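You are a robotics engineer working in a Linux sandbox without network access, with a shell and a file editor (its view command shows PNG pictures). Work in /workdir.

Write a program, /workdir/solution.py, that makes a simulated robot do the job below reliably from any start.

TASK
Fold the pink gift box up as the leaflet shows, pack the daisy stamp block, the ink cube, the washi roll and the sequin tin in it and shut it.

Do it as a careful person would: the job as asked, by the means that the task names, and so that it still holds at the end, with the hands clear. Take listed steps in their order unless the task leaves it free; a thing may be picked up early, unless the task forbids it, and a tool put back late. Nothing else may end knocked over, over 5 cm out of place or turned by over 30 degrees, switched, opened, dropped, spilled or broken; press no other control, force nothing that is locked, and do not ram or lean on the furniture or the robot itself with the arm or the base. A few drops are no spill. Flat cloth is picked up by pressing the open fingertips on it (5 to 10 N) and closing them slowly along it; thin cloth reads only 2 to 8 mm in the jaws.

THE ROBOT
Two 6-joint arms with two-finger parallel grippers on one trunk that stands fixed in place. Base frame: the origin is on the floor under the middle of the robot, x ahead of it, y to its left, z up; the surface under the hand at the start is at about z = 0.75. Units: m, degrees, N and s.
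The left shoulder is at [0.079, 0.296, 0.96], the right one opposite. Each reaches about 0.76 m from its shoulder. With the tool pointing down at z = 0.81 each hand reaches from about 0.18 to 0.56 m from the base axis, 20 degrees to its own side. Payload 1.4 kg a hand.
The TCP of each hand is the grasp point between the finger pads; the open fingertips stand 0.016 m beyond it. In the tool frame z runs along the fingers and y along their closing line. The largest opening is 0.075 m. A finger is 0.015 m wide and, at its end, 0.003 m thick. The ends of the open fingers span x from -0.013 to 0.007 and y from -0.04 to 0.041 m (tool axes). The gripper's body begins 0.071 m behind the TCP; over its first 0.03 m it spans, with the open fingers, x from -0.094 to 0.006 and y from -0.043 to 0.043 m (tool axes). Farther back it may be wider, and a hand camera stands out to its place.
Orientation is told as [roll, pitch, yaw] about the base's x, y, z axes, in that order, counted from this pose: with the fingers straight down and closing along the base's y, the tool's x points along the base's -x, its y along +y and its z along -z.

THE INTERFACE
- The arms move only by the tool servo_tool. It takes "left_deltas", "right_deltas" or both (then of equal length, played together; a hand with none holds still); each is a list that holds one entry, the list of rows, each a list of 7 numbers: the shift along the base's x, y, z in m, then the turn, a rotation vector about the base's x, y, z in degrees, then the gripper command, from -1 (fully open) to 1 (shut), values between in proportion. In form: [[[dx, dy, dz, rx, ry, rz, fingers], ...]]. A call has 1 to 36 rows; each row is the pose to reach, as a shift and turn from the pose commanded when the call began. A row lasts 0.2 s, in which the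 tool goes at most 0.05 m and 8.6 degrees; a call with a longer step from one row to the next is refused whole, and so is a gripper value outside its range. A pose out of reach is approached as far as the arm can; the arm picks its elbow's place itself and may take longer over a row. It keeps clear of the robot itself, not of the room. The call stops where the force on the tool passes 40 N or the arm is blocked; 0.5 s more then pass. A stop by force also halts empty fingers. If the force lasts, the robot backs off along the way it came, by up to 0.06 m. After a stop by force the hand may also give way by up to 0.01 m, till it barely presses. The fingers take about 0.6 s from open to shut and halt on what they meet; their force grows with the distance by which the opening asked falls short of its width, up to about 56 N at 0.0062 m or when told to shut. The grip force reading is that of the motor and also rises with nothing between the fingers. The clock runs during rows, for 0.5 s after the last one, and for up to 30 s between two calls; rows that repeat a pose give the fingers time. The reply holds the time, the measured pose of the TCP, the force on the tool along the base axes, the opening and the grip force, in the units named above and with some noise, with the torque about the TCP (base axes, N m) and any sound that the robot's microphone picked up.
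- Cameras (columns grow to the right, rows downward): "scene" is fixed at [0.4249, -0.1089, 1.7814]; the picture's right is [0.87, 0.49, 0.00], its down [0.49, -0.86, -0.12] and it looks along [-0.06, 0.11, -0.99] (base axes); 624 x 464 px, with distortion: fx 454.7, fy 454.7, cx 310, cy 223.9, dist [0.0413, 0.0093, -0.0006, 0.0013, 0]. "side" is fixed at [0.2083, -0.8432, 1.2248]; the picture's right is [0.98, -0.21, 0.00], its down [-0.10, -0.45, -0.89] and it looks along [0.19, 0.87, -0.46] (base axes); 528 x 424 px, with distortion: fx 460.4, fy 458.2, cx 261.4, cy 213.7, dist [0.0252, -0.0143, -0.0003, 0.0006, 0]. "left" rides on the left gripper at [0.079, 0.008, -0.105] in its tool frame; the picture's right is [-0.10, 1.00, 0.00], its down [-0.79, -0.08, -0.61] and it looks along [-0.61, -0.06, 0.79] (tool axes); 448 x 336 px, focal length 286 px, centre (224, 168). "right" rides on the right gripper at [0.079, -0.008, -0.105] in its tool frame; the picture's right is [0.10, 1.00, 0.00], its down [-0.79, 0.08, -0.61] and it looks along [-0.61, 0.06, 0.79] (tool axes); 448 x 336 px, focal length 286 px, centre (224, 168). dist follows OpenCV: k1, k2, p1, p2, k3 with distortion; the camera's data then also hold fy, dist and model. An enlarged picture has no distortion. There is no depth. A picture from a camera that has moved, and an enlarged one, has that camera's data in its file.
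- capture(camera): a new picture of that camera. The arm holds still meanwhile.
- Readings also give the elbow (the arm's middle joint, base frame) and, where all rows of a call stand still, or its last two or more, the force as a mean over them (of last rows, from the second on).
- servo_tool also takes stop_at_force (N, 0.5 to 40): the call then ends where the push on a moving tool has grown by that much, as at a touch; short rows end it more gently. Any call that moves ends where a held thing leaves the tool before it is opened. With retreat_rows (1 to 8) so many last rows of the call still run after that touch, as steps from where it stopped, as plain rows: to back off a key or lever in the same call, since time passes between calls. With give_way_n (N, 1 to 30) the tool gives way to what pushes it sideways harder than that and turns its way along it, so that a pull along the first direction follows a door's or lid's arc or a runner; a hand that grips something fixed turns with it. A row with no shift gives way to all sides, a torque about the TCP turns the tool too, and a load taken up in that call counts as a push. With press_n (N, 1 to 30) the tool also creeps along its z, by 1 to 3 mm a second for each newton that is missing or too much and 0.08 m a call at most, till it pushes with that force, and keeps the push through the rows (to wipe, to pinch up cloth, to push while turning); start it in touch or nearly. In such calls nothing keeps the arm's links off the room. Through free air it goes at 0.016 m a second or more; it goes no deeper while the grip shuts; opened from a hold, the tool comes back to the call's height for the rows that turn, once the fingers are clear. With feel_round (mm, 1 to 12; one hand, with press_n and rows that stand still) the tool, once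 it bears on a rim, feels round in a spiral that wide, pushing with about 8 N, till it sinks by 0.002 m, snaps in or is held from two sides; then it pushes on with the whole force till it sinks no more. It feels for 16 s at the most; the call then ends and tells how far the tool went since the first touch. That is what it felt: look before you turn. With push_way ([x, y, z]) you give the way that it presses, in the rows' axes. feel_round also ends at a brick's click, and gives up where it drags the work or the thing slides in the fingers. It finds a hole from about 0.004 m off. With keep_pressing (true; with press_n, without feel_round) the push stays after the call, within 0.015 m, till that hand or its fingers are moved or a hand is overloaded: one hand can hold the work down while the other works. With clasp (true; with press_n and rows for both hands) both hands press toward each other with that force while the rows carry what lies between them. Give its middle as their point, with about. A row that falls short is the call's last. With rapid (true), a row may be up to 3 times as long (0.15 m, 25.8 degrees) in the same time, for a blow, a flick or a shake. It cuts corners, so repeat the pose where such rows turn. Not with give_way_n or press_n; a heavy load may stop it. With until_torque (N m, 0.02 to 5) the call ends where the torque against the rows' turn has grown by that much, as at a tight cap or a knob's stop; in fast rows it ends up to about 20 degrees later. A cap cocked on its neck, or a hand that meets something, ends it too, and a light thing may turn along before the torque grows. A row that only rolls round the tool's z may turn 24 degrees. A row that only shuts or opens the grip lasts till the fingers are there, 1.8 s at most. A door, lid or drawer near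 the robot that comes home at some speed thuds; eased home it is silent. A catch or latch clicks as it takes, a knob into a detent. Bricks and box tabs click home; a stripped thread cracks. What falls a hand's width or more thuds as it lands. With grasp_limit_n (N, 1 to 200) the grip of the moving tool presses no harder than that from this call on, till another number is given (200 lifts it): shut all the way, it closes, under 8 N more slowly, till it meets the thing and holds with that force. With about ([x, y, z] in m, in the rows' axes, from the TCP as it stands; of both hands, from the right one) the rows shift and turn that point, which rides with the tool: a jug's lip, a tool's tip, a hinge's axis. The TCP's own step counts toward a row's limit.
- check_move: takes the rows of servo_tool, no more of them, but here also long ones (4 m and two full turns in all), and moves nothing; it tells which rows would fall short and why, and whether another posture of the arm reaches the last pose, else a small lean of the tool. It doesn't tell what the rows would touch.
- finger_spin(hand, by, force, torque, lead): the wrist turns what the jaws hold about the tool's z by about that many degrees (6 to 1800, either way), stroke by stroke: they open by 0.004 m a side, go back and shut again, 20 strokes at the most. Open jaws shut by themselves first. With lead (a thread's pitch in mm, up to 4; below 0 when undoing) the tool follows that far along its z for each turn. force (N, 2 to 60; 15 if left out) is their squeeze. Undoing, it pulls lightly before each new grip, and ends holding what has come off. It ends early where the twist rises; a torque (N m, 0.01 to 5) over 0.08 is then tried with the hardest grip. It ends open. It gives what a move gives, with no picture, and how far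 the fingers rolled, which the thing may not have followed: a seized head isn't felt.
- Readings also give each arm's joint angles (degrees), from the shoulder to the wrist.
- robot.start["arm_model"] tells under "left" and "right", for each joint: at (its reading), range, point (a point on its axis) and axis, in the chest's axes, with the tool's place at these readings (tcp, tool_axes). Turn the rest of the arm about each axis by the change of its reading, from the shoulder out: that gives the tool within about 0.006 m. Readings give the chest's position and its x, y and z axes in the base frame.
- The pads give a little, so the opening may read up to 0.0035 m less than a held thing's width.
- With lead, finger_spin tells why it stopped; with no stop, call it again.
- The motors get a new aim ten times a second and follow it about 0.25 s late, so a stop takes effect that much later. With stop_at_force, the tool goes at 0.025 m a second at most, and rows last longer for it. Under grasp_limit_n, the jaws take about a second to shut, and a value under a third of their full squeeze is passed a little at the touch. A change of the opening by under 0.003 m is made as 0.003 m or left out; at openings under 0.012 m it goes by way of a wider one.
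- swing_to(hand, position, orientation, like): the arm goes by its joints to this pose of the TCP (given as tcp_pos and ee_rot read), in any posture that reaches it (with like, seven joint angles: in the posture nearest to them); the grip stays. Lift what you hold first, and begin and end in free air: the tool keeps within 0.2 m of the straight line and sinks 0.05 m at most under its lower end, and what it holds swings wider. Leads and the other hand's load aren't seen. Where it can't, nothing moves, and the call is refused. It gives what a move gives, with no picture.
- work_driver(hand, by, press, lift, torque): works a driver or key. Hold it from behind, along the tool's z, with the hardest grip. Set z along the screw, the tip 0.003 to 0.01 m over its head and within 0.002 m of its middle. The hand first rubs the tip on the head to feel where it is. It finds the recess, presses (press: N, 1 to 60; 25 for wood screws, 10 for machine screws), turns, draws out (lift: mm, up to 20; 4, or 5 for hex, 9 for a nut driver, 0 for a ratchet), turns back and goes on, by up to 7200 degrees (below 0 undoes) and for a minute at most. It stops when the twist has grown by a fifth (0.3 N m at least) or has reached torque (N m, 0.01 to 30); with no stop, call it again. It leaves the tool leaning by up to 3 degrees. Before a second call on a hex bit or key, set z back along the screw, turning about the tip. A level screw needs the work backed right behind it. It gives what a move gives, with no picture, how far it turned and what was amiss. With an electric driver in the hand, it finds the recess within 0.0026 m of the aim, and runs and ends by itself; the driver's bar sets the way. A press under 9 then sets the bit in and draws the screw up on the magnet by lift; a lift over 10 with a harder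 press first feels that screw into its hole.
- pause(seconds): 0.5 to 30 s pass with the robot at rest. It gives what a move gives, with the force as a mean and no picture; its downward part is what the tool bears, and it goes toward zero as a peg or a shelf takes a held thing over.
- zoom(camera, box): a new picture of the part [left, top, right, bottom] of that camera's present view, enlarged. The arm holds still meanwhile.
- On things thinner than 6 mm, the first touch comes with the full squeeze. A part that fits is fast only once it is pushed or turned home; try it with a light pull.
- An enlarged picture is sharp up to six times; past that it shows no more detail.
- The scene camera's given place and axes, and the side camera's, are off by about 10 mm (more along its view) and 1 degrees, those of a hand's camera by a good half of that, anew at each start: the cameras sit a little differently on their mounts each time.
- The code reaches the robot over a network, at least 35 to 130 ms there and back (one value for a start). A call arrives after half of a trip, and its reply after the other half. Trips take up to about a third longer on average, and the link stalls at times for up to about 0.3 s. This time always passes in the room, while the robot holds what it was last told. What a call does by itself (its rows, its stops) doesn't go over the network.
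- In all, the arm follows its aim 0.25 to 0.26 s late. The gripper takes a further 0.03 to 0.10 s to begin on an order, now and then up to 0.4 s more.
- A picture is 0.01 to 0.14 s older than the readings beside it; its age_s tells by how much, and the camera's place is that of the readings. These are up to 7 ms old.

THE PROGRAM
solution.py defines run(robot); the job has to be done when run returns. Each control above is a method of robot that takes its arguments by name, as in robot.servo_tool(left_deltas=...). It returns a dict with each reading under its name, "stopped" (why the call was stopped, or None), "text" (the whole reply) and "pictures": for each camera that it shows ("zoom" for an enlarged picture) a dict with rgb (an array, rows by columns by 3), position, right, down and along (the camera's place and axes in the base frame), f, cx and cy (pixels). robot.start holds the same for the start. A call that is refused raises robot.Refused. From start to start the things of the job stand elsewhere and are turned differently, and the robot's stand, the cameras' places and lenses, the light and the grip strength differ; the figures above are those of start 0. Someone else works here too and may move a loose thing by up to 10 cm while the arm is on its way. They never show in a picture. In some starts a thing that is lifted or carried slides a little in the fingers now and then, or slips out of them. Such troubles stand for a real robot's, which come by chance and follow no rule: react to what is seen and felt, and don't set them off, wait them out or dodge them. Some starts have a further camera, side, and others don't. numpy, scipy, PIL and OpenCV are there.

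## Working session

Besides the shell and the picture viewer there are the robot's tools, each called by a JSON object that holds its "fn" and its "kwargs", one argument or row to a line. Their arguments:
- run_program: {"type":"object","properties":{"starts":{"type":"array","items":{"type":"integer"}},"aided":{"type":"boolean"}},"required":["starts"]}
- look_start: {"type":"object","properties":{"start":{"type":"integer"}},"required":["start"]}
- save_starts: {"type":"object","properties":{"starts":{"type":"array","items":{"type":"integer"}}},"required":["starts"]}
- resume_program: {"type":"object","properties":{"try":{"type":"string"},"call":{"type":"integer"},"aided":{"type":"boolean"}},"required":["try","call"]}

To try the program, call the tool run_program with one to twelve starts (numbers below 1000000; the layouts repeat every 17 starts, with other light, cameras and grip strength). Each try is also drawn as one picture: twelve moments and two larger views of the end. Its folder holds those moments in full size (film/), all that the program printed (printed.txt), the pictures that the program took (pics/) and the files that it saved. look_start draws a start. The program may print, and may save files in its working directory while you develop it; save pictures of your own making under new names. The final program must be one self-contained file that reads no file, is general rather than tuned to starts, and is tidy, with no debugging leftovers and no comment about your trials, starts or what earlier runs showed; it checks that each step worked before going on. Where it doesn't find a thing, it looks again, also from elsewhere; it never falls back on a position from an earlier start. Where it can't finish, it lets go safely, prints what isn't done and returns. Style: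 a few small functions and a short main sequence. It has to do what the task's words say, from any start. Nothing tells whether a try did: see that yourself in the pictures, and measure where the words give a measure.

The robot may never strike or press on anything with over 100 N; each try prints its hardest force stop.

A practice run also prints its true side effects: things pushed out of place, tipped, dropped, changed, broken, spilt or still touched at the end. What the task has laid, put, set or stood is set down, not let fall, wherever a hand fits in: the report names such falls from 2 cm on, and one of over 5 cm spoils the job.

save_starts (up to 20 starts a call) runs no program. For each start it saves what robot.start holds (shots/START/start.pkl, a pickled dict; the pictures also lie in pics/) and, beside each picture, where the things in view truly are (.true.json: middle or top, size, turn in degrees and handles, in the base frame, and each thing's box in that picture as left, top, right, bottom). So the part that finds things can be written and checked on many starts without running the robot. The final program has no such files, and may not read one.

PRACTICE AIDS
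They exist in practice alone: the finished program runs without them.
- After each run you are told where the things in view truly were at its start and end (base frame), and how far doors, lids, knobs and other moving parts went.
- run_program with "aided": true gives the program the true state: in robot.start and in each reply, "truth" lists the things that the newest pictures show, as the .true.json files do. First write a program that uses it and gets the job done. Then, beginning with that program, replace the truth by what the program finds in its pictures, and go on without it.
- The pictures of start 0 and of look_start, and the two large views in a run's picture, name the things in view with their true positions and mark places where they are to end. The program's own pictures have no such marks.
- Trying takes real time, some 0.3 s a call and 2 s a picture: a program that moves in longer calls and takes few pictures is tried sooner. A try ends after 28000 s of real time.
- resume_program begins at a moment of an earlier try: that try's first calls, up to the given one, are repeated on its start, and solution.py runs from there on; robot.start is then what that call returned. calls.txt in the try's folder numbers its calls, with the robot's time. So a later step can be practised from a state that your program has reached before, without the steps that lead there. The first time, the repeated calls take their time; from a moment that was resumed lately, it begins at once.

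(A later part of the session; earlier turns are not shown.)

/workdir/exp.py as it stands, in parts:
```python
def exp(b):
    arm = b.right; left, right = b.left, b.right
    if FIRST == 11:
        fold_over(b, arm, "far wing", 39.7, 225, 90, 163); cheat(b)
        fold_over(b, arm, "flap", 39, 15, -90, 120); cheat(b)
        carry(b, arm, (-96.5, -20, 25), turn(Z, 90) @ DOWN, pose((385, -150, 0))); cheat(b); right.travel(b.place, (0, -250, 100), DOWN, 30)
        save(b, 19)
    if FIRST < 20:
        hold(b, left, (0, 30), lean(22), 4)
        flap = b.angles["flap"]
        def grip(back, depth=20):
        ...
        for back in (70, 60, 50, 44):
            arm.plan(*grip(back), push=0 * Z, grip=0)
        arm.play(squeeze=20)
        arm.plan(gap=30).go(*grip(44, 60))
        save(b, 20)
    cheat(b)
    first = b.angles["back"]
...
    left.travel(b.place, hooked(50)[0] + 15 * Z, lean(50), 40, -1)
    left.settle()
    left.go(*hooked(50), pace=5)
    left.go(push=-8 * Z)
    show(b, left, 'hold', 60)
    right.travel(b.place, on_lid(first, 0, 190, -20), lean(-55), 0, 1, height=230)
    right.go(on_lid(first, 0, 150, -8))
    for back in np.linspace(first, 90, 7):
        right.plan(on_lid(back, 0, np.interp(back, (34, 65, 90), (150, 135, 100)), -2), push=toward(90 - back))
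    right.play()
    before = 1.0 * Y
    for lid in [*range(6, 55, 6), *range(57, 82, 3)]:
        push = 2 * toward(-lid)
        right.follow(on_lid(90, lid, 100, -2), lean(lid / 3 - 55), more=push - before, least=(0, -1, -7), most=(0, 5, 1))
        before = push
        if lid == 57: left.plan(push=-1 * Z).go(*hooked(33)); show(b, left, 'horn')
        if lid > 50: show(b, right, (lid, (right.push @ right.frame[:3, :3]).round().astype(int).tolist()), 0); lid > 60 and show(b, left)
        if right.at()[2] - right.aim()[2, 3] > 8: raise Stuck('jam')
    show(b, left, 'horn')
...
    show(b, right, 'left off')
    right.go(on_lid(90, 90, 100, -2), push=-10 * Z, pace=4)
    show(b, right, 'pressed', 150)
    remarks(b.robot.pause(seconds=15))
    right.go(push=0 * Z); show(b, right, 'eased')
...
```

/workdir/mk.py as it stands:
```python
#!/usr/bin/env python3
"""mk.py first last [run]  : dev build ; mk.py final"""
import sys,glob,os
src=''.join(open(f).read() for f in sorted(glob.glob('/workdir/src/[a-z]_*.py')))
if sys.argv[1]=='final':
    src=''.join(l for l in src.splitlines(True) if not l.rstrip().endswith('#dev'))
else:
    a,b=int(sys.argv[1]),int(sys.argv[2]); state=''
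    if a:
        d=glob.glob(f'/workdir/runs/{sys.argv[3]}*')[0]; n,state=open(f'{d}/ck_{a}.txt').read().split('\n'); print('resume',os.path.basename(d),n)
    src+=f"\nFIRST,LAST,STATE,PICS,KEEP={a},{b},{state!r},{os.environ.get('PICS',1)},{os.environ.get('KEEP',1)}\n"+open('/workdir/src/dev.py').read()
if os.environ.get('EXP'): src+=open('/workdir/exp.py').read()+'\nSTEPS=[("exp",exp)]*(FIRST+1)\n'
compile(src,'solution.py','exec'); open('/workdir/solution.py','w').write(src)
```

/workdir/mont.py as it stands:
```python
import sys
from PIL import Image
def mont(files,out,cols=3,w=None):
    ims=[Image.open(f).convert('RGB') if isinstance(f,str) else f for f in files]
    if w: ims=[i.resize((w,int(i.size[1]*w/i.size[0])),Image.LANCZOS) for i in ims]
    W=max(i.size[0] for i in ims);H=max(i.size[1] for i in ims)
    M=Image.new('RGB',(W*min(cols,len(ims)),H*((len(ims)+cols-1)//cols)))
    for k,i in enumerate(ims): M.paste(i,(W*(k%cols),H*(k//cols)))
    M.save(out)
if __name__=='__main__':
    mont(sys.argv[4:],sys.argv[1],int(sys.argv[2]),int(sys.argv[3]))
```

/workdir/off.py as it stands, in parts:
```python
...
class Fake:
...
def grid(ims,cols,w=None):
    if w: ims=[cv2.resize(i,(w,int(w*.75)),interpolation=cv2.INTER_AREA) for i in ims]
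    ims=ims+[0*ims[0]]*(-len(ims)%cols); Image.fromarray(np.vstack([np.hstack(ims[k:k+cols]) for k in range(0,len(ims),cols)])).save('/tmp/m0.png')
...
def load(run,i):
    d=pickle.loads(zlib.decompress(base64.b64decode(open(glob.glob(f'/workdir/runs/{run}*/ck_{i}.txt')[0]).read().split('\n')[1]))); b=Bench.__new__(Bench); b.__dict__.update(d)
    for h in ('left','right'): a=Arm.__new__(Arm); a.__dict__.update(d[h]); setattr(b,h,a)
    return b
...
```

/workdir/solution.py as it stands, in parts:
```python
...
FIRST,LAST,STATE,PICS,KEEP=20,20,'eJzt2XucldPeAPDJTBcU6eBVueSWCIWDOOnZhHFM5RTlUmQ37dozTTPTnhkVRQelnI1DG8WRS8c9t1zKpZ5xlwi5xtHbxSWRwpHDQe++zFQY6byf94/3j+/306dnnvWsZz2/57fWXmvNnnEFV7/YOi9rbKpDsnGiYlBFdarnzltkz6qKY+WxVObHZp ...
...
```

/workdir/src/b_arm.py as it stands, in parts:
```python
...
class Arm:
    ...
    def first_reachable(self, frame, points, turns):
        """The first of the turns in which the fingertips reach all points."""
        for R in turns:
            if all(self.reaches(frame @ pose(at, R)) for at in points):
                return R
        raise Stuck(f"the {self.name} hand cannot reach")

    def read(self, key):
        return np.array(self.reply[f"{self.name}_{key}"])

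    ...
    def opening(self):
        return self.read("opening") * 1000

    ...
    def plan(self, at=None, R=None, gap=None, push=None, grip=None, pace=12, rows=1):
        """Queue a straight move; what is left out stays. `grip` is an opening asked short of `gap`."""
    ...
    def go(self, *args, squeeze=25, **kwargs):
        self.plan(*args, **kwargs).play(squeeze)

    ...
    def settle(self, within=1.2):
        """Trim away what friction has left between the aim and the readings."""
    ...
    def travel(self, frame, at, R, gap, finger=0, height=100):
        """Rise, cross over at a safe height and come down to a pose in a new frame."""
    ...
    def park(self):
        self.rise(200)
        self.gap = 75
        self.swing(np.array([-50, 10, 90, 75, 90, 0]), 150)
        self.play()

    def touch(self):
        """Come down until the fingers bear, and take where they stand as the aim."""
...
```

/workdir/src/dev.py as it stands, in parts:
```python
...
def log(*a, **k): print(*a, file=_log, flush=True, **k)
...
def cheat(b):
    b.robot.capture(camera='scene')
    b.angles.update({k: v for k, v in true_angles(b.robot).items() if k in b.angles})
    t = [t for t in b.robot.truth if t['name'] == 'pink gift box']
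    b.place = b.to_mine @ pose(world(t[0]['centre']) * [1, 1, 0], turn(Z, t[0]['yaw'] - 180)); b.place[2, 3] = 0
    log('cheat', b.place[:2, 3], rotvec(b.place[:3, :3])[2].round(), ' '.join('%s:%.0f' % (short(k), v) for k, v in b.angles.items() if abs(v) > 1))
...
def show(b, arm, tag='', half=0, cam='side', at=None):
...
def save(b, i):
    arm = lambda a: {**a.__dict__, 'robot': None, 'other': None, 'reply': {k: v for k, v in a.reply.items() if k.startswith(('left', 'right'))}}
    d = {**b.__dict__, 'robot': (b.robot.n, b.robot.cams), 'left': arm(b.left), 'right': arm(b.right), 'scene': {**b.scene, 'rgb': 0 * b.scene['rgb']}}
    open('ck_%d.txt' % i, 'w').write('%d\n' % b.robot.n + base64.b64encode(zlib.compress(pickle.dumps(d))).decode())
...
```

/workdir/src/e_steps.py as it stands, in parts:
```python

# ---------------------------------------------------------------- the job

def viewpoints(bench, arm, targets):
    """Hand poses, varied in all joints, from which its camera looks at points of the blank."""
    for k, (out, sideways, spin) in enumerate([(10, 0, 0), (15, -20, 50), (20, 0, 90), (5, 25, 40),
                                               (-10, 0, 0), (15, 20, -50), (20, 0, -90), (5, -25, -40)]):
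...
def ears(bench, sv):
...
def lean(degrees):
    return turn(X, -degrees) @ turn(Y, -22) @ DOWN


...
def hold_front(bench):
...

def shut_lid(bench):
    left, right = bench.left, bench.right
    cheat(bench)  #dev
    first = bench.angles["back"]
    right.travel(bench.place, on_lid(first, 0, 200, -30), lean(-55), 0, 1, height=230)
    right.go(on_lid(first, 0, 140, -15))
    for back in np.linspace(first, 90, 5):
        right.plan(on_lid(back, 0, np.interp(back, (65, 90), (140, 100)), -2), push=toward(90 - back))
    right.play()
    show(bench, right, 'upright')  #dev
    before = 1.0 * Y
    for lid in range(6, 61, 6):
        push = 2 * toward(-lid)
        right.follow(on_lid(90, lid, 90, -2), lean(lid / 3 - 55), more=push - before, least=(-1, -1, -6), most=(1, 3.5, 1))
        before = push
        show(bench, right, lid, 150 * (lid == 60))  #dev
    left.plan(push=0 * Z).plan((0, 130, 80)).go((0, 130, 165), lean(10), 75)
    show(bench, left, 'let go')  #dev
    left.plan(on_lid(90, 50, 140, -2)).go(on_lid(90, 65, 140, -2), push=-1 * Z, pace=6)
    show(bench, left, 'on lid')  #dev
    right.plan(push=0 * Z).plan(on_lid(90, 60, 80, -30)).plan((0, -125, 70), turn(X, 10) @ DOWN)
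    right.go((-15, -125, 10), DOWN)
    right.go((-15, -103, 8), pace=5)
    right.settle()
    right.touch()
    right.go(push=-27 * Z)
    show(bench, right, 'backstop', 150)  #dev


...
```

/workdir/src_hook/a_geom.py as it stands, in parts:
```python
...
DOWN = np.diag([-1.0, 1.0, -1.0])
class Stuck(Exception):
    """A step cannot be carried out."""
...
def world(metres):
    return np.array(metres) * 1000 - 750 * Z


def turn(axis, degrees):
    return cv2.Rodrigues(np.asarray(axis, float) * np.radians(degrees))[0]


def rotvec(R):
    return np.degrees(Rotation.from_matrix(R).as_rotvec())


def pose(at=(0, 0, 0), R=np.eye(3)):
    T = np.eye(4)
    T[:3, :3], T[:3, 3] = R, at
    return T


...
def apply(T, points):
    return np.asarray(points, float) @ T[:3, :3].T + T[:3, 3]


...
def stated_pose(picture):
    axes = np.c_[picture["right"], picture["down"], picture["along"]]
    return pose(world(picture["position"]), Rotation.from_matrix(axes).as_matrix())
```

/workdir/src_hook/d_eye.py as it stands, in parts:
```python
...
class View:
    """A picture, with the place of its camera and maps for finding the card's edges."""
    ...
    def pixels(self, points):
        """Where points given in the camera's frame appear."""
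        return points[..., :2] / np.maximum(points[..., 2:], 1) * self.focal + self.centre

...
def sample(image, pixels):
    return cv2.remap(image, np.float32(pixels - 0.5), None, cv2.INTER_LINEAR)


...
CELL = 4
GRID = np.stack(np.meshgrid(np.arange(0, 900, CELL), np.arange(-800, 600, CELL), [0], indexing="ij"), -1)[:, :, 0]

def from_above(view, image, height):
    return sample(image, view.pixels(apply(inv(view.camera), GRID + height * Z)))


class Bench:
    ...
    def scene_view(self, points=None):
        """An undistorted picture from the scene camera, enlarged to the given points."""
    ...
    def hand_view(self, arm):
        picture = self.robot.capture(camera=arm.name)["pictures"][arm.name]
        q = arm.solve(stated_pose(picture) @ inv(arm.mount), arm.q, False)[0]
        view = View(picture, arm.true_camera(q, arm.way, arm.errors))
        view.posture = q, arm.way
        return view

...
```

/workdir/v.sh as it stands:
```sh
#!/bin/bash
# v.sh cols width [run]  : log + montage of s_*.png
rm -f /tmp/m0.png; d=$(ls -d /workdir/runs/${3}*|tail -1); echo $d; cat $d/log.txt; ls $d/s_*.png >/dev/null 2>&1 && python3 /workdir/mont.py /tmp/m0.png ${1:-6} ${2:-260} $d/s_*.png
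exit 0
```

{"fn": "resume_program", "kwargs": {
  "try": "072_start9",
  "call": 540,
  "aided": true
}}

```text
start 9: the program ran to its end; ended at 1147 s after 18 calls; force stops 0; side effects: kit box front is still touched; kit box back is still touched; kit box lid is still touched; picture: runs/073_start9/film.png
truly, at the start (base frame, m): pink gift box middle [0.398, -0.153, 0.751], turned -177.0 degrees; daisy stamp block middle [0.499, 0.195, 0.768], turned -88.0 degrees; pink gift box inside top [0.398, -0.155, 0.753], turned -177.0 degrees; ink cube middle [0.497, 0.115, 0.768], turned -98.0 degrees; washi roll middle [0.409, 0.198, 0.768], turned 88.0 degrees; sequin tin middle [0.407, 0.118, 0.767], turned -82.0 degrees; order board middle [0.453, 0.156, 0.754], turned -92.0 degrees; pink gift box right front ear middle [0.272, -0.047, 0.751], turned to -0.0 degrees (shut 90.0, open 0.0); pink gift box right side middle [0.278, -0.16, 0.751], turned to 0.0 degrees (shut 90.0, open 0.0); pink gift box front wall middle [0.392, -0.043, 0.751], turned to -0.0 degrees (shut 90.0, open 0.0); pink gift box wall top middle [0.391, -0.015, 0.751], turned to -0.0 degrees (shut 90.0, open 0.0); pink gift box inner wall middle [0.389, 0.012, 0.751], turned to 0.0 degrees (shut 90.0, open 0.0); pink gift box right back ear middle [0.284, -0.27, 0.751], turned to 0.0 degrees (shut 90.0, open 0.0); pink gift box back wall middle [0.404, -0.264, 0.751], turned to -0.0 degrees (shut 90.0, open 0.0); pink gift box left front ear middle [0.513, -0.035, 0.751], turned to -0.0 degrees (shut 90.0, open 0.0); pink gift box left side middle [0.519, -0.147, 0.751], turned to 0.0 degrees (shut 90.0, open 0.0)
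truly, at the end (base frame, m): pink gift box middle [0.417, -0.13, 0.792], turned -167.0 degrees; daisy stamp block middle [0.499, 0.195, 0.768], turned -88.0 degrees; pink gift box inside top [0.417, -0.131, 0.795], turned -167.0 degrees; ink cube middle [0.497, 0.115, 0.768], turned -98.0 degrees; washi roll middle [0.409, 0.198, 0.768], turned 88.0 degrees; sequin tin middle [0.407, 0.118, 0.767], turned -82.0 degrees; pink gift box inner wall middle [0.398, -0.05, 0.777], turned to 96.6 degrees (shut 90.0, open 0.0); pink gift box front wall middle [0.397, -0.045, 0.772], turned to 89.5 degrees (shut 90.0, open 0.0); pink gift box wall top middle [0.395, -0.036, 0.795], turned to 82.5 degrees (shut 90.0, open 0.0); pink gift box back wall middle [0.431, -0.193, 0.855], turned to 90.6 degrees (shut 90.0, open 0.0); pink gift box right back ear middle [0.363, -0.205, 0.853], turned to 91.6 degrees (shut 90.0, open 0.0); pink gift box lid middle [0.42, -0.143, 0.947], turned to 0.5 degrees (shut 90.0, open 0.0); pink gift box left back ear middle [0.499, -0.174, 0.853], turned to 91.6 degrees (shut 90.0, open 0.0); pink gift box right lid wing middle [0.328, -0.146, 0.94], turned to 95.4 degrees (shut 90.0, open 0.0); pink gift box right side middle [0.32, -0.141, 0.814], turned to 89.8 degrees (shut 90.0, open 0.0); pink gift box left side middle [0.509, -0.097, 0.814], turned to 88.9 degrees (shut 90.0, open 0.0)
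truly, parts that move: pink gift box right front ear turns from 90 (shut) to 0 (open) degrees: -0 at the start, -0 to -0 on the way, -0 at the end; pink gift box right side turns from 90 (shut) to 0 (open) degrees: 0 at the start, 0 to 89.9 on the way, 89.8 at the end; pink gift box front wall turns from 90 (shut) to 0 (open) degrees: -0 at the start, -0 to 89.5 on the way, 89.5 at the end; pink gift box wall top turns from 90 (shut) to 0 (open) degrees: -0 at the start, -0 to 82.5 on the way, 82.5 at the end; pink gift box inner wall turns from 90 (shut) to 0 (open) degrees: 0 at the start, 0 to 97.4 on the way, 96.6 at the end; pink gift box right back ear turns from 90 (shut) to 0 (open) degrees: 0 at the start, 0 to 91.6 on the way, 91.6 at the end; pink gift box back wall turns from 90 (shut) to 0 (open) degrees: -0 at the start, -0 to 90.6 on the way, 90.6 at the end; pink gift box left front ear turns from 90 (shut) to 0 (open) degrees: -0 at the start, -0 to -0 on the way, -0 at the end
```

```bash
cd /workdir && ./v.sh 4 380
```

```text
/workdir/runs/073_start9
cheat [ 387.3 -155.4] -1.0 front:90 top:82 inner:97 back:30 flap:70 fs:89 ffe:77 fbe:87 fw:97 ns:90 nfe:90 nbe:87 nw:96
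hold l [ 3 68 45] e [ 3 -3  0] F [-1  0  6] Ty-0.0 o29/3 box [-2  0  0  0  0] fs:89 fw:97 flap:70 front:89 inner:97 nbe:87 ns:90 nw:96 top:82
FAILED exp Stuck('jam') 
```

```bash
cd /workdir
python3 - <<'E'
s=open('exp.py').read()
a=s.index("    left.travel(b.place, hooked(50)"); b=s.index("    show(b, left, 'hold', 60)")
s=s[:a]+"""    left.travel(b.place, (0, 60, 12), lean(0), 42, -1)
    left.settle()
    left.touch()
    left.go(push=-22 * Z, gap=31)
"""+s[b:]
s=s.replace("if lid == 57: left.plan(push=-1 * Z).go(*hooked(33))","if lid == 30: show(b, right, 30); left.plan(push=-1.2 * Y).go(*hooked(33), pace=8)")
s=s.replace("        if lid > 50:","        if lid == 54: left.go(push=0 * Z)\n        if lid > 40:")
open('exp.py','w').write(s)
E
tail -n 42 exp.py; EXP=1 ./mk.py 20 20 072
```

```text
        show(b, arm, 'up')
        b.robot.pause(seconds=8)
        for back in (70, 60, 50, 44):
            arm.plan(*grip(back), push=0 * Z, grip=0)
        arm.play(squeeze=20)
        arm.plan(gap=30).go(*grip(44, 60))
        save(b, 20)
    cheat(b)
    first = b.angles["back"]
    def hooked(tilt): return np.array([0, 78.4, 51.2]) - 10 * toward(90 - tilt), lean(tilt), (10.5 + 10 * sin(tilt)) / cos(tilt)
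    left.travel(b.place, (0, 60, 12), lean(0), 42, -1)
    left.settle()
    left.touch()
    left.go(push=-22 * Z, gap=31)
    show(b, left, 'hold', 60)
    right.travel(b.place, on_lid(first, 0, 190, -20), lean(-55), 0, 1, height=230)
    right.go(on_lid(first, 0, 150, -8))
    for back in np.linspace(first, 90, 7):
        right.plan(on_lid(back, 0, np.interp(back, (34, 65, 90), (150, 135, 100)), -2), push=toward(90 - back))
    right.play()
    before = 1.0 * Y
    for lid in [*range(6, 55, 6), *range(57, 82, 3)]:
        push = 2 * toward(-lid)
        right.follow(on_lid(90, lid, 100, -2), lean(lid / 3 - 55), more=push - before, least=(0, -1, -7), most=(0, 5, 1))
        before = push
        if lid == 30: show(b, right, 30); left.plan(push=-1.2 * Y).go(*hooked(33), pace=8); show(b, left, 'horn')
        if lid == 54: left.go(push=0 * Z)
        if lid > 40: show(b, right, (lid, (right.push @ right.frame[:3, :3]).round().astype(int).tolist()), 0); lid > 60 and show(b, left)
        if right.at()[2] - right.aim()[2, 3] > 8: raise Stuck('jam')
    show(b, left, 'horn')
    left.go(hooked(33)[0] + 70 * toward(55), pace=6)
    show(b, right, 'left off')
    right.go(on_lid(90, 90, 100, -2), push=-10 * Z, pace=4)
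    show(b, right, 'pressed', 150)
    remarks(b.robot.pause(seconds=15))
    right.go(push=0 * Z); show(b, right, 'eased')
    right.go(right.aim()[:3, 3] + 90 * Z)
    show(b, right, 'up')
    remarks(b.robot.pause(seconds=15))
    show(b, right, 'end', 150, at=(0, 0, 30))
    remarks(b.robot.pause(seconds=30))
    show(b, right, 'later')
resume 072_start9 540
```

{"fn": "resume_program", "kwargs": {
  "try": "072_start9",
  "call": 540,
  "aided": true
}}

```text
start 9: the program ran to its end; ended at 1237 s after 43 calls; force stops 0; side effects: kit box front is still touched; kit box inner is still touched; kit box flap is still touched; picture: runs/074_start9/film.png
truly, at the start (base frame, m): pink gift box middle [0.398, -0.153, 0.751], turned -177.0 degrees; daisy stamp block middle [0.499, 0.195, 0.768], turned -88.0 degrees; pink gift box inside top [0.398, -0.155, 0.753], turned -177.0 degrees; ink cube middle [0.497, 0.115, 0.768], turned -98.0 degrees; washi roll middle [0.409, 0.198, 0.768], turned 88.0 degrees; sequin tin middle [0.407, 0.118, 0.767], turned -82.0 degrees; order board middle [0.453, 0.156, 0.754], turned -92.0 degrees; pink gift box right front ear middle [0.272, -0.047, 0.751], turned to -0.0 degrees (shut 90.0, open 0.0); pink gift box right side middle [0.278, -0.16, 0.751], turned to 0.0 degrees (shut 90.0, open 0.0); pink gift box front wall middle [0.392, -0.043, 0.751], turned to -0.0 degrees (shut 90.0, open 0.0); pink gift box wall top middle [0.391, -0.015, 0.751], turned to -0.0 degrees (shut 90.0, open 0.0); pink gift box inner wall middle [0.389, 0.012, 0.751], turned to 0.0 degrees (shut 90.0, open 0.0); pink gift box right back ear middle [0.284, -0.27, 0.751], turned to 0.0 degrees (shut 90.0, open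 0.0); pink gift box back wall middle [0.404, -0.264, 0.751], turned to -0.0 degrees (shut 90.0, open 0.0); pink gift box left front ear middle [0.513, -0.035, 0.751], turned to -0.0 degrees (shut 90.0, open 0.0); pink gift box left side middle [0.519, -0.147, 0.751], turned to 0.0 degrees (shut 90.0, open 0.0)
truly, at the end (base frame, m): pink gift box middle [0.39, -0.102, 0.822], turned -177.0 degrees; daisy stamp block middle [0.499, 0.195, 0.768], turned -88.0 degrees; pink gift box inside top [0.39, -0.104, 0.824], turned -177.0 degrees; ink cube middle [0.497, 0.115, 0.768], turned -98.0 degrees; washi roll middle [0.409, 0.198, 0.768], turned 88.0 degrees; sequin tin middle [0.407, 0.118, 0.767], turned -82.0 degrees; pink gift box front wall middle [0.386, -0.013, 0.834], turned to 89.4 degrees (shut 90.0, open 0.0); pink gift box inner wall middle [0.386, -0.02, 0.836], turned to 97.0 degrees (shut 90.0, open 0.0); pink gift box wall top middle [0.385, -0.013, 0.858], turned to 82.0 degrees (shut 90.0, open 0.0); pink gift box lid middle [0.389, -0.105, 0.895], turned to 76.9 degrees (shut 90.0, open 0.0); pink gift box right front ear middle [0.319, -0.019, 0.833], turned to 89.6 degrees (shut 90.0, open 0.0); pink gift box back wall middle [0.393, -0.186, 0.858], turned to 85.6 degrees (shut 90.0, open 0.0); pink gift box lid flap middle [0.384, -0.013, 0.925], turned to -44.4 degrees (shut 90.0, open 0.0); pink gift box left back ear middle [0.463, -0.178, 0.859], turned to 89.2 degrees (shut 90.0, open 0.0); pink gift box right back ear middle [0.324, -0.185, 0.856], turned to 89.3 degrees (shut 90.0, open 0.0); pink gift box left lid wing middle [0.479, -0.094, 0.88], turned to 96.2 degrees (shut 90.0, open 0.0)
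truly, parts that move: pink gift box right front ear turns from 90 (shut) to 0 (open) degrees: -0 at the start, -0 to 89.6 on the way, 89.6 at the end; pink gift box right side turns from 90 (shut) to 0 (open) degrees: 0 at the start, 0 to 89.9 on the way, 89.8 at the end; pink gift box front wall turns from 90 (shut) to 0 (open) degrees: -0 at the start, -0 to 89.5 on the way, 89.4 at the end; pink gift box wall top turns from 90 (shut) to 0 (open) degrees: -0 at the start, -0 to 82 on the way, 82 at the end; pink gift box inner wall turns from 90 (shut) to 0 (open) degrees: 0 at the start, 0 to 97.4 on the way, 97 at the end; pink gift box right back ear turns from 90 (shut) to 0 (open) degrees: 0 at the start, 0 to 91.5 on the way, 89.3 at the end; pink gift box back wall turns from 90 (shut) to 0 (open) degrees: -0 at the start, -0 to 90.6 on the way, 85.6 at the end; pink gift box left front ear turns from 90 (shut) to 0 (open) degrees: -0 at the start, -0 to -0 on the way, -0 at the end
```

```bash
cd /workdir && ./v.sh 4 380
```

```text
/workdir/runs/074_start9
cheat [ 387.3 -155.4] -1.0 front:90 top:82 inner:97 back:30 flap:70 fs:89 ffe:77 fbe:87 fw:97 ns:90 nfe:90 nbe:87 nw:96
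hold l [-3 53  2] e [-3 -5 -1] F [ 1  1 22] Ty0.0 o31/5 box [-3  4  0  0  0] fs:89 fw:97 flap:70 front:90 inner:97 nfe:90 ns:90 nw:96 top:82
TEXT ['the left forearm leant on something, up to 5 N']
TEXT ['the left forearm leant on something, up to 9 N']
30 r [ 11 -65 136] e [ 11 -26  -1] F [ -3 -17   7] Ty-0.0 o0/17 box [-3  4  0  0  0] back:91 lid:12
TEXT ['the left forearm leant on something, up to 9 N']
horn l [-11  89  21] e [-11  16 -22] F [ 2  0 -4] Ty0.0 o19/4 box [-10  18  18   3  12] fbe:92 flap:60 lid:13
(42, [0, 3, -5]) r [ -3 -18 127] e [-3  3  1] F [ 1 -1  3] Ty0.0 o0/18 box [-12  17  17   3  11] lid:34 nbe:92
(48, [0, 3, -5]) r [ -5 -11 112] e [-5  3 -6] F [ 1 -1  4] Ty0.0 o0/17 box [-13  17  16   3  10] lid:50
(54, [0, 1, -4]) r [ -4 -11 106] e [-4 -5 -4] F [-2 -4  6] Ty0.0 o0/17 box [-11  18  12   3   8] lid:51
(57, [0, 2, -3]) r [ -1  -9 105] e [-1 -6 -1] F [-1 -5  9] Ty0.0 o0/18 box [-8 21 12  4  8] 
(60, [0, 4, -4]) r [  3  -6 103] e [ 3 -5  1] F [-2 -8 10] Ty0.0 o0/17 box [-5 25 11  5  7] 
(63, [0, 5, -5]) r [  6  -3 100] e [ 6 -5  3] F [ -1 -10  11] Ty0.0 o0/18 box [-3 29  9  6  6] 
 l [-8 97 21] e [ -8  24 -21] F [0 2 0] Ty0.2 o21/21 box [-3 29  9  6  6] 
(66, [0, 5, -6]) r [ 8 -3 96] e [ 8 -7  4] F [-1 -9 12] Ty-0.0 o0/17 box [-2 31  7  6  4] lid:53
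 l [-7 98 22] e [ -7  25 -21] F [0 2 1] Ty0.3 o22/25 box [-2 31  7  6  4] 
(69, [0, 5, -7]) r [ 9 -3 92] e [ 9 -9  5] F [-2 -9 12] Ty-0.0 o0/17 box [-1 32  4  6  2] lid:54
 l [-7 99 22] e [ -7  26 -21] F [0 2 1] Ty0.3 o23/28 box [-1 32  4  6  2] 
(72, [0, 5, -7]) r [10 -3 84] e [ 10 -11   2] F [ -1 -11  12] Ty-0.0 o0/17 box [ 0 34  0  7  0] lid:57
 l [ -6 100  22] e [ -6  27 -21] F [0 3 1] Ty0.0 o24/27 box [ 0 34  0  7  0] 
(75, [0, 5, -7]) r [10 -2 84] e [ 10 -11   6] F [ -3 -12  16] Ty0.0 o0/17 box [ 0 35  0  6  0] 
 l [ -6 100  22] e [ -6  27 -21] F [-1  4  0] Ty-0.1 o24/26 box [ 0 35  0  6  0] 
(78, [0, 5, -7]) r [11  1 80] e [ 11 -10   8] F [-1 -8 12] Ty0.1 o0/18 box [ 1 37  0  6  0] back:90 flap:3 lid:62 nbe:90
 l [ -4 103  22] e [ -4  30 -21] F [-1  4  2] Ty-0.1 o24/27 box [ 1 37  0  6  0] 
(81, [0, 5, -7]) r [10  7 70] e [10 -5  3] F [ 0 -9 10] Ty-0.0 o0/18 box [ 1 37  2  6  1] back:91 fbe:90 flap:-48 lid:74
 l [ -4 103  23] e [ -4  30 -20] F [2 3 1] Ty0.6 o24/24 box [ 1 37  2  6  1] 
horn l [ -4 103  23] e [ -4  30 -20] F [2 3 1] Ty0.6 o24/24 box [ 1 37  2  6  1] 
left off r [-8 38 75] e [-8 26  8] F [-1  2  9] Ty-0.0 o0/18 box [-22  84  12   5   6] back:86 fbe:89 flap:-44 lid:79
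pressed r [-9 41 70] e [-9 28 18] F [-4  0 21] Ty0.1 o0/17 box [-22  87  11   4   7] flap:-58 lid:82
eased r [-4 41 70] e [-4 28 18] F [-3  2  8] Ty0.1 o0/17 box [-17  89  12   6   6] fw:96
up r [  2  20 143] e [2 6 1] F [ 0  1 -1] Ty-0.0 o0/18 box [-15  59  61   4   6] flap:-42 lid:77
end r [  2  20 143] e [2 6 1] F [ 0  1 -1] Ty-0.0 o0/18 box [-13  58  65   4   7] 
later r [  2  20 143] e [2 6 1] F [ 0  1 -1] Ty-0.0 o0/18 box [-10  56  71   4   8] flap:-44
== done 20 exp call 583 sim 1237 real 187
```

```bash
cd /workdir
cat > /tmp/t.py <<'E'
exec(open('/workdir/off.py').read())
import json
ims=[]
for i in range(17):
    s=Fake(i).start; p=s['pictures']['scene']; v=View(p,stated_pose(p))
    t=json.load(open(glob.glob(f'shots/{i}/pics/*scene*.true.json')[0])); t=t if isinstance(t,list) else t['things']
    c=[x for x in t if x['name']=='order board'][0]
    if i==0: print(c,[x for x in t if 'stamp' in x['name']], [x['name'] for x in t])
    g=np.stack(np.meshgrid(np.arange(150,-150,-1.4),np.arange(200,-200,-1.4),[8],indexing='ij'),-1)[:,:,0]+world(c['centre'])*[1,1,0]
    ims.append(sample(v.rgb,v.pixels(apply(inv(v.camera),g)))); print(i,world(c['centre'])[:2],c['yaw'],end='; ')
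grid(ims,6)
E
python3 - < /tmp/t.py
```

```text
{'name': 'order board', 'centre': [0.449, 0.248, 0.754], 'size': [0.15, 0.18, 0.008], 'yaw': -109.0, 'tilt': 0, 'foot_top_z': [0.75, 0.758], 'box': [352, 105, 455, 198]} [{'name': 'daisy stamp block', 'centre': [0.505, 0.271, 0.768], 'size': [0.045, 0.045, 0.02], 'yaw': -105.0, 'tilt': 0, 'foot_top_z': [0.758, 0.778], 'box': [417, 135, 446, 163]}] ['pink gift box', 'daisy stamp block', 'pink gift box inside', 'ink cube', 'washi roll', 'sequin tin', 'pink gift box right side', 'pink gift box right front ear', 'pink gift box right back ear', 'order board', 'pink gift box front wall', 'pink gift box back wall', 'pink gift box wall top', 'pink gift box inner wall', 'pink gift box right lid wing', 'pink gift box left side']
0 [449. 248.] -109.0; 1 [489. 240.] -148.0; Traceback (most recent call last):
  File "<stdin>", line 7, in <module>
IndexError: list index out of range
```

View /tmp/m0.png

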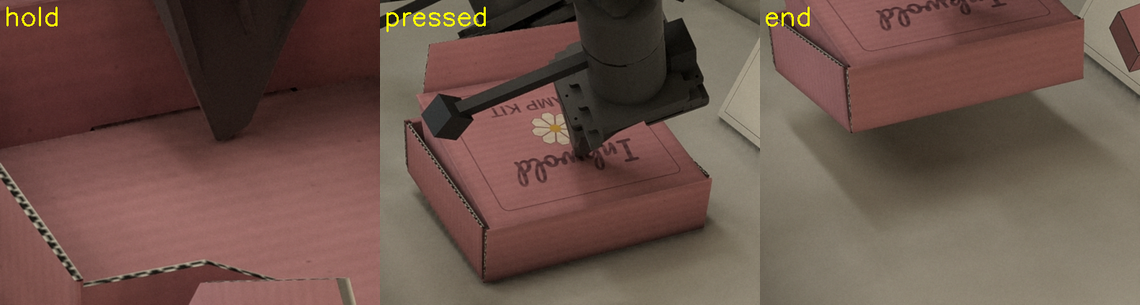

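```bash
cd /workdir && cat >> off.py <<'E'
import json
def truth(i):
    out={}
    for f in glob.glob(f'/workdir/shots/{i}/pics/*.true.json'):
        t=json.load(open(f)); out.update({x['name']:x for x in (t if isinstance(t,list) else t['things'])})
    return out
E
cat > /tmp/t.py <<'E'
exec(open('/workdir/off.py').read())
ims=[]
for i in range(17):
    s=Fake(i).start; p=s['pictures']['scene']; v=View(p,stated_pose(p)); t=truth(i)
    its=[world(t[n]['centre'])[:2] for n in ('daisy stamp block','ink cube','washi roll','sequin tin') if n in t]
    c=np.r_[np.mean(its,0),0]
    g=np.stack(np.meshgrid(np.arange(150,-150,-1.6),np.arange(200,-200,-1.6),[8],indexing='ij'),-1)[:,:,0]+c
    ims.append(sample(v.rgb,v.pixels(apply(inv(v.camera),g)))); print(i,np.array(its).astype(int).tolist(),[t['order board'][k] for k in ('centre','yaw')] if 'order board' in t else None, v.camera[:3,3].round())
grid(ims,6)
E
python3 - < /tmp/t.py
```

```text
0 [[505, 271], [478, 195], [420, 301], [393, 225]] [[0.449, 0.248, 0.754], -109.0] [ 425. -109. 1031.]
1 [[547, 223], [478, 181], [500, 299], [431, 257]] [[0.489, 0.24, 0.754], -148.0] [ 509.   73. 1072.]
2 [[490, 223], [411, 211], [476, 312], [397, 300]] None [ 155. -160. 1066.]
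3 [[492, 154], [544, 93], [424, 95], [476, 34]] [[0.484, 0.094, 0.754], -49.0] [ 297. -213. 1004.]
4 [[361, 151], [438, 173], [386, 65], [463, 87]] [[0.412, 0.119, 0.754], 16.0] [ 434. -288. 1019.]
5 [[509, 186], [574, 232], [561, 113], [626, 159]] None [ 213. -204. 1120.]
6 [[350, 221], [389, 291], [428, 177], [467, 247]] [[0.409, 0.234, 0.754], 61.0] [ 561. -174. 1051.]
7 [[450, 257], [459, 177], [360, 246], [369, 167]] [[0.409, 0.212, 0.754], -84.0] [  41. -196. 1343.]
8 [[442, 105], [390, 44], [374, 164], [322, 103]] [[0.382, 0.104, 0.754], -131.0] [ 499. -123. 1032.]
9 [[499, 195], [497, 115], [409, 198], [407, 118]] [[0.453, 0.156, 0.754], -92.0] [ 590. -274.  991.]
10 [[346, 181], [326, 258], [433, 203], [413, 281]] [[0.38, 0.231, 0.754], 105.0] [ -70. -350. 1327.]
11 [[515, 5], [449, 50], [565, 80], [499, 125]] None [  34. -160. 1470.]
12 [[428, 106], [442, 184], [517, 90], [531, 169]] None [ 573.  121. 1140.]
13 [[365, 349], [434, 308], [320, 272], [389, 231]] [[0.377, 0.29, 0.754], -30.0] [ 208. -127. 1041.]
14 [[635, 144], [581, 85], [568, 205], [514, 145]] None [ 665. -103. 1124.]
15 [[421, 173], [396, 97], [336, 201], [311, 125]] [[0.366, 0.149, 0.754], -109.0] [ 166. -149. 1017.]
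16 [[487, 63], [420, 106], [536, 139], [468, 182]] [[0.478, 0.122, 0.754], 147.0] [  -5. -377. 1406.]
```

View /tmp/m0.png

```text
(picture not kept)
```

```bash
cd /workdir && nproc && cat > /tmp/t.py <<'E'
exec(open('/workdir/off.py').read())
np.set_printoptions(precision=2)
ims=[]
for i in (1,3,5,6,8,9,11,12,14,15):
  for cam in ('scene','left'):
    s=Fake(i).start; p=s['pictures'][cam]; v=View(p,stated_pose(p)); t=truth(i)
    its=[world(t[n]['centre'])[:2] for n in ('daisy stamp block','ink cube','washi roll','sequin tin') if n in t]
    c=np.r_[np.mean(its,0),0]
    g=np.stack(np.meshgrid(np.arange(120,-120,-1.6),np.arange(140,-180,-1.6),[20],indexing='ij'),-1)[:,:,0]+c
    im=sample(v.rgb,v.pixels(apply(inv(v.camera),g)))
    if cam=='left' and i not in (1,6,9): continue
    L=np.log(cv2.GaussianBlur(np.float32(im),(0,0),1)+8); rg=L[...,0]-L[...,1]; gb=L[...,1]-L[...,2]
    print(i,cam,'board',im[75,87],np.array([rg[75,87],gb[75,87]]),'rg',np.percentile(rg[gb>.3],[50,99.5]),'gb',np.percentile(gb,[.5,30,99.5]),'rgmin',np.percentile(rg,[.5,30]))
    if i in (1,6,9,12): ims.append(np.vstack([im,cv2.applyColorMap(np.uint8(np.clip(rg*160+110,0,255)),2),cv2.applyColorMap(np.uint8(np.clip(gb*140+110,0,255)),2)]))
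grid(ims,7)
E
python3 - < /tmp/t.py
```

```text
2
1 scene board [94 80 58] [0.15 0.29] rg [0.14 0.28] gb [-0.42  0.04  0.56] rgmin [-0.3   0.01]
1 left board [161 138 104] [0.14 0.27] rg [0.17 0.34] gb [-0.53  0.01  0.54] rgmin [-0.42  0.01]
3 scene board [144 121  82] [0.16 0.36] rg [0.15 0.31] gb [-0.43  0.09  0.59] rgmin [-0.38  0.02]
5 scene board [126 107  75] [0.16 0.32] rg [0.17 0.33] gb [-0.45  0.05  0.56] rgmin [-0.35  0.03]
6 scene board [150 119  81] [0.22 0.36] rg [0.21 0.38] gb [-0.36  0.1   0.61] rgmin [-0.26  0.08]
6 left board [146 118  83] [0.19 0.34] rg [0.18 0.32] gb [-0.43  0.08  0.59] rgmin [-0.36  0.04]
8 scene board [114  89  58] [0.23 0.37] rg [0.22 0.37] gb [-0.33  0.13  0.63] rgmin [-0.24  0.09]
9 scene board [120  95  60] [0.22 0.4 ] rg [0.2  0.39] gb [-0.35  0.14  0.63] rgmin [-0.29  0.07]
9 left board [148 116  74] [0.22 0.41] rg [0.21 0.39] gb [-0.4   0.14  0.64] rgmin [-0.33  0.07]
11 scene board [51 72 40] [-0.28  0.49] rg [0.15 0.33] gb [-0.46  0.04  0.51] rgmin [-0.36  0.03]
12 scene board [148 132  97] [0.11 0.29] rg [0.11 0.21] gb [-0.28  0.07  0.51] rgmin [-0.27 -0.01]
14 scene board [138 117  80] [0.16 0.34] rg [0.15 0.29] gb [-0.38  0.08  0.55] rgmin [-0.3   0.02]
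15 scene board [123  95  63] [0.24 0.38] rg [0.24 0.42] gb [-0.37  0.11  0.63] rgmin [-0.28  0.1 ]
```

View /tmp/m0.png

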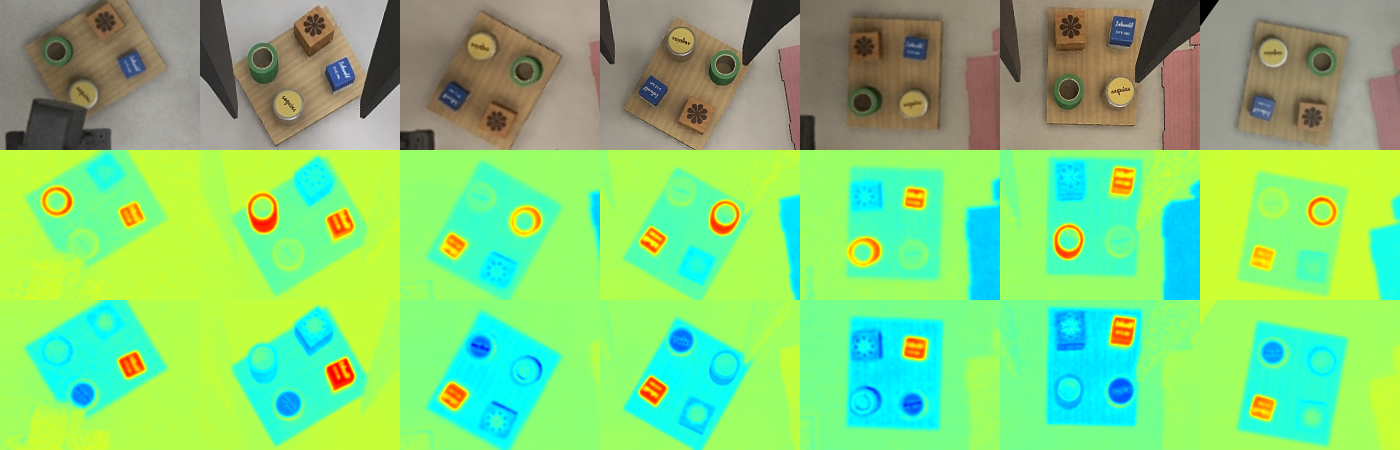

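```bash
cd /workdir && cat >> src/d_eye.py <<'E'


# Log ratios red/green and green/blue, counted from those of the table.
COLOURS = {"table": (0, 0), "board": (0.14, 0.26), "card": (0.36, -0.08), "card in shade": (0.6, 0.05),
           "daisy stamp block": (0.28, 0.32), "sequin tin": (0.07, 0.5),
           "ink cube": (-0.36, -0.42), "washi roll": (-0.33, 0.4)}
# Width of each thing, and how far down from its top it keeps its colour.
THINGS = {"daisy stamp block": (45, 14), "ink cube": (34, 9), "washi roll": (46, 19), "sequin tin": (42, 0)}
TOP = 28


def colour_mask(view, name):
    logs = np.log(cv2.GaussianBlur(np.float32(view.rgb), (0, 0), 0.8) + 8)
    ratios = logs[..., :2] - logs[..., 1:]

    def commonest(colour):
        lit = ratios[view.clear > 0]
        for spread in (0.12, 0.08, 0.06, 0.04, 0.04):
            colour = np.median([colour, *lit[norm(lit - colour, axis=1) < spread][::20]], axis=0)
        return colour

    ratios -= commonest((0.05, 0.09))
    ratios *= np.clip(norm(COLOURS["board"]) / norm(commonest(COLOURS["board"])), 0.8, 1.3)
    nearest = np.argmin([norm(ratios - colour, axis=2) for colour in COLOURS.values()], 0)
    return np.float32(nearest == list(COLOURS).index(name))


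def find_thing(view, name):
    """The pose of a thing's foot, or None where it is not seen whole."""
    width, depth = THINGS[name]
    mask = colour_mask(view, name)
    cell = cv2.blur(from_above(view, mask, TOP), (width // CELL,) * 2).argmax()
    patch = (GRID[:121, :121] - GRID[60, 60]) / CELL + GRID.reshape(-1, 3)[cell]
    foot = np.ones(patch.shape[:2], np.uint8)
    for height in (TOP, TOP - depth):
        seen = cv2.blur(from_above(view, mask, height, patch), (3, 3)) > 0.5
        seen = cv2.morphologyEx(np.uint8(seen), cv2.MORPH_CLOSE, np.ones((9, 9)))
        outlines = cv2.findContours(seen, cv2.RETR_EXTERNAL, cv2.CHAIN_APPROX_NONE)[0]
        if not outlines:
            return None
        foot *= cv2.fillConvexPoly(0 * seen, cv2.convexHull(max(outlines, key=len)), 1)
    if not 0.5 < foot.sum() / width ** 2 < 1.35:
        return None
    points = patch[foot > 0]
    return pose(points.mean(0), turn(Z, cv2.minAreaRect(np.float32(points[:, :2]))[2]))
E
python3 - <<'E'
s=open('/workdir/src/d_eye.py').read()
s=s.replace("def from_above(view, image, height):\n    return sample(image, view.pixels(apply(inv(view.camera), GRID + height * Z)))","def from_above(view, image, height, grid=GRID):\n    return sample(image, view.pixels(apply(inv(view.camera), grid + height * Z)))")
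open('/workdir/src/d_eye.py','w').write(s)
E
cat > /tmp/t.py <<'E'
exec(open('/workdir/off.py').read())
import time
for cam in ('scene','left'):
  for i in range(17):
    s=Fake(i).start; p=s['pictures'][cam]; v=View(p,stated_pose(p)); t=truth(i); o=[]; t0=time.time()
    for n in THINGS:
        T=find_thing(v,n)
        o.append('-' if T is None else '%d,%d'%tuple((T[:3,3]-world(t[n]['centre']))[:2])+('/%d'%((rotvec(T[:3,:3])[2]-t[n]['yaw']+45)%90-45) if n[0] in 'di' else ''))
    print(cam[0],i,*o,end=' | ')
print(time.time()-t0)
E
python3 - < /tmp/t.py
```

```text
s 0 13,17/-2 13,16/-1 18,20 11,17 | s 1 27,-10/0 28,-11/0 27,-9 27,-9 | s 2 -9,-5/1 -8,-5/-3 -8,-4 -8,-5 | s 3 -4,6/0 -2,6/0 -5,6 -3,4 | s 4 -17,-1/1 -17,-1/0 -13,0 -16,-1 | s 5 8,12/0 8,13/-2 8,13 7,13 | s 6 -12,-4/-1 -12,-3/-5 -12,-2 -12,-3 | s 7 - 8,9/0 7,11 7,9 | s 8 -23,13/0 -23,12/2 -25,14 -25,12 | s 9 1,-6/-2 0,-3/8 1,-3 1,-3 | s 10 24,-19/0 24,-17/-1 26,-17 26,-17 | s 11 -36,-5/0 -36,-5/1 -35,-6 -35,-5 | s 12 -12,-6/-1 -13,-6/0 -15,-7 -14,-7 | s 13 -6,7/0 -6,9/-2 -7,11 -8,10 | s 14 5,8/1 4,7/3 3,10 3,9 | s 15 -6,2/0 -6,3/0 - -6,4 | s 16 0,22/44 2,15/-6 3,15 5,16 | l 0 -4,-4/-3 -6,-2/-1 -1,-1 -5,0 | l 1 9,-24/0 9,-23/0 9,-19 6,-17 | l 2 - -40,13/-3 - - | l 3 -14,1/0 -15,3/0 -9,3 - | l 4 9,-14/1 12,-13/1 13,-19 17,-17 | l 5 - - - - | l 6 -6,0/-1 -6,-1/0 -6,-1 -8,-1 | l 7 10,-8/0 8,-8/0 12,-4 8,-4 | l 8 -12,-4/-1 -11,-1/2 -7,-1 -8,0 | l 9 23,-9/-2 23,-12/2 18,-10 16,-11 | l 10 2,-9/0 8,-12/-9 1,-9 -1,-12 | l 11 - - -24,10 -1,2 | l 12 - -12,-8/0 - -16,-6 | l 13 -25,-7/4 -27,0/5 -16,-8 -17,-1 | l 14 - - - - | l 15 -21,5/-3 -21,9/-1 -14,7 -15,9 | l 16 - - 9,-24 8,-21 | 0.3499922752380371
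```

```bash
cd /workdir
python3 - <<'E'
s=open('/workdir/src/e_steps.py').read()
a=s.index("def shut_lid")
s=s[:a]+'''def reaching(heading):
    """The hand leans out along a heading and closes across it."""
    return turn(Z, heading) @ turn(Y, -25) @ DOWN


def locate(bench, name):
    """Look for a thing from above, again with the arm out of the way, then from the hand."""
    def views():
        yield bench.scene_view()
        bench.left.park()
        yield bench.scene_view()
        for x, y, heading in ((420, 280, 0), (480, 100, -25), (350, 50, -45), (380, -80, -70)):
            bench.left.travel(np.eye(4), (x, y, 170), turn(Z, heading) @ turn(Y, -35) @ DOWN, 75)
            yield bench.hand_view(bench.left)

    for view in views():
        thing = find_thing(view, name)
        if thing is not None:
            return thing
    raise Stuck(f"the {name} was not found")


def pick(bench, name, thing):
    """Take a thing up in the left hand; tell whether it is held."""
    arm, width = bench.left, THINGS[name][0]

    def grasp(thing):
        at = thing[:3, 3] + 13 * Z
        dx, dy, _ = at - arm.points[0]
        easy, yaw = np.degrees(np.arctan2(dy, dx)) - 10, rotvec(thing[:3, :3])[2]
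        headings = yaw + np.arange(-180, 180, 90 if name in SQUARE else 10)
        return at, arm.first_reachable(np.eye(4), [at, at + 60 * Z], map(reaching, headings[np.argsort(abs(headings - easy))]))

    at, R = grasp(thing)
    arm.travel(np.eye(4), at + 55 * Z - 10 * R[:, 2], R, 75)
    thing = find_thing(bench.hand_view(arm), name)
    log(name, at, thing is not None and thing[:3, 3], [apply(bench.to_mine, world(t['centre'])) for t in bench.robot.truth if t['name'] == name])  #dev
    if thing is None or norm(thing[:2, 3] - at[:2]) > 25:
        return False
    at, R = grasp(thing)
    arm.plan(at + 35 * Z, R, min(75, width + 28)).go(at, pace=8)
    arm.settle(2.5)
    arm.go(gap=width, grip=0, rows=6, squeeze=GENTLE)
    show(bench, arm, 'took')  #dev
    arm.go(at + 62 * Z, grip=0, squeeze=GENTLE)
    return arm.opening() > 15


def pack(bench, name, spot):
    arm, R = bench.left, reaching(-90)
    for _ in range(7):
        thing = locate(bench, name)
        if (abs(apply(inv(bench.place), thing[:3, 3])[:2]) < (85, 72)).all():
            return
        if pick(bench, name, thing):
            arm.frame = bench.place
            arm.go((*spot, 75), R, grip=0, pace=18, squeeze=GENTLE)
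            if arm.opening() > 15:
                arm.plan((*spot, 20), grip=0).go((*spot, 7), grip=0, push=-2 * Z, pace=4, squeeze=GENTLE)
                show(bench, arm, 'down')  #dev
                arm.go(grip=0, push=0 * Z, squeeze=GENTLE)
                arm.plan(gap=arm.opening() + 14, rows=3).go((*spot, 80))
    raise Stuck(f"the {name} is not in the box")


def pack_all(bench):
    bench.right.park()
    for name, spot in zip(THINGS, ((-42, -32), (42, -32), (-42, 24), (42, 24))):
        pack(bench, name, spot)
    show(bench, bench.left, 'packed', 150, 'scene', (0, 0, 0))  #dev


'''+s[a:]
s=s.replace("# ---------------------------------------------------------------- the job\n","# ---------------------------------------------------------------- the job\n\nGENTLE = 14  # squeeze on the things that are packed\n\n")
open('/workdir/src/e_steps.py','w').write(s)
s=open('/workdir/src/d_eye.py').read()
s=s.replace("TOP = 28\n",'SQUARE, TOP = ("daisy stamp block", "ink cube"), 28\n')
open('/workdir/src/d_eye.py','w').write(s)
s=open('exp.py').read()
a=s.index("    if FIRST == 11:"); b=s.index("    cheat(b)\n    first")
s=s[:a]+"    if FIRST == 20:\n        cheat(b); pack_all(b); save(b, 21)\n"+s[b:]
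a=s.index("    left.travel(b.place, (0, 60, 12)"); b=s.index("    right.travel(")
s=s[:a]+"    hold_front(b)\n"+s[b:]
s=s.replace("        if lid == 30: show(b, right, 30); left.plan(push=-1.2 * Y).go(*hooked(33), pace=8); show(b, left, 'horn')\n        if lid == 54: left.go(push=0 * Z)\n","        if lid == 57: show(b, right); left.go(push=0 * Z); left.plan(*hooked(45), pace=5).go(*hooked(33)); show(b, left, 'horn')\n")
s=s.replace("if lid > 40:","if lid > 50 or lid in (12, 30):")
open('exp.py','w').write(s)
E
EXP=1 ./mk.py 20 20 072
```

```text
resume 072_start9 540
```

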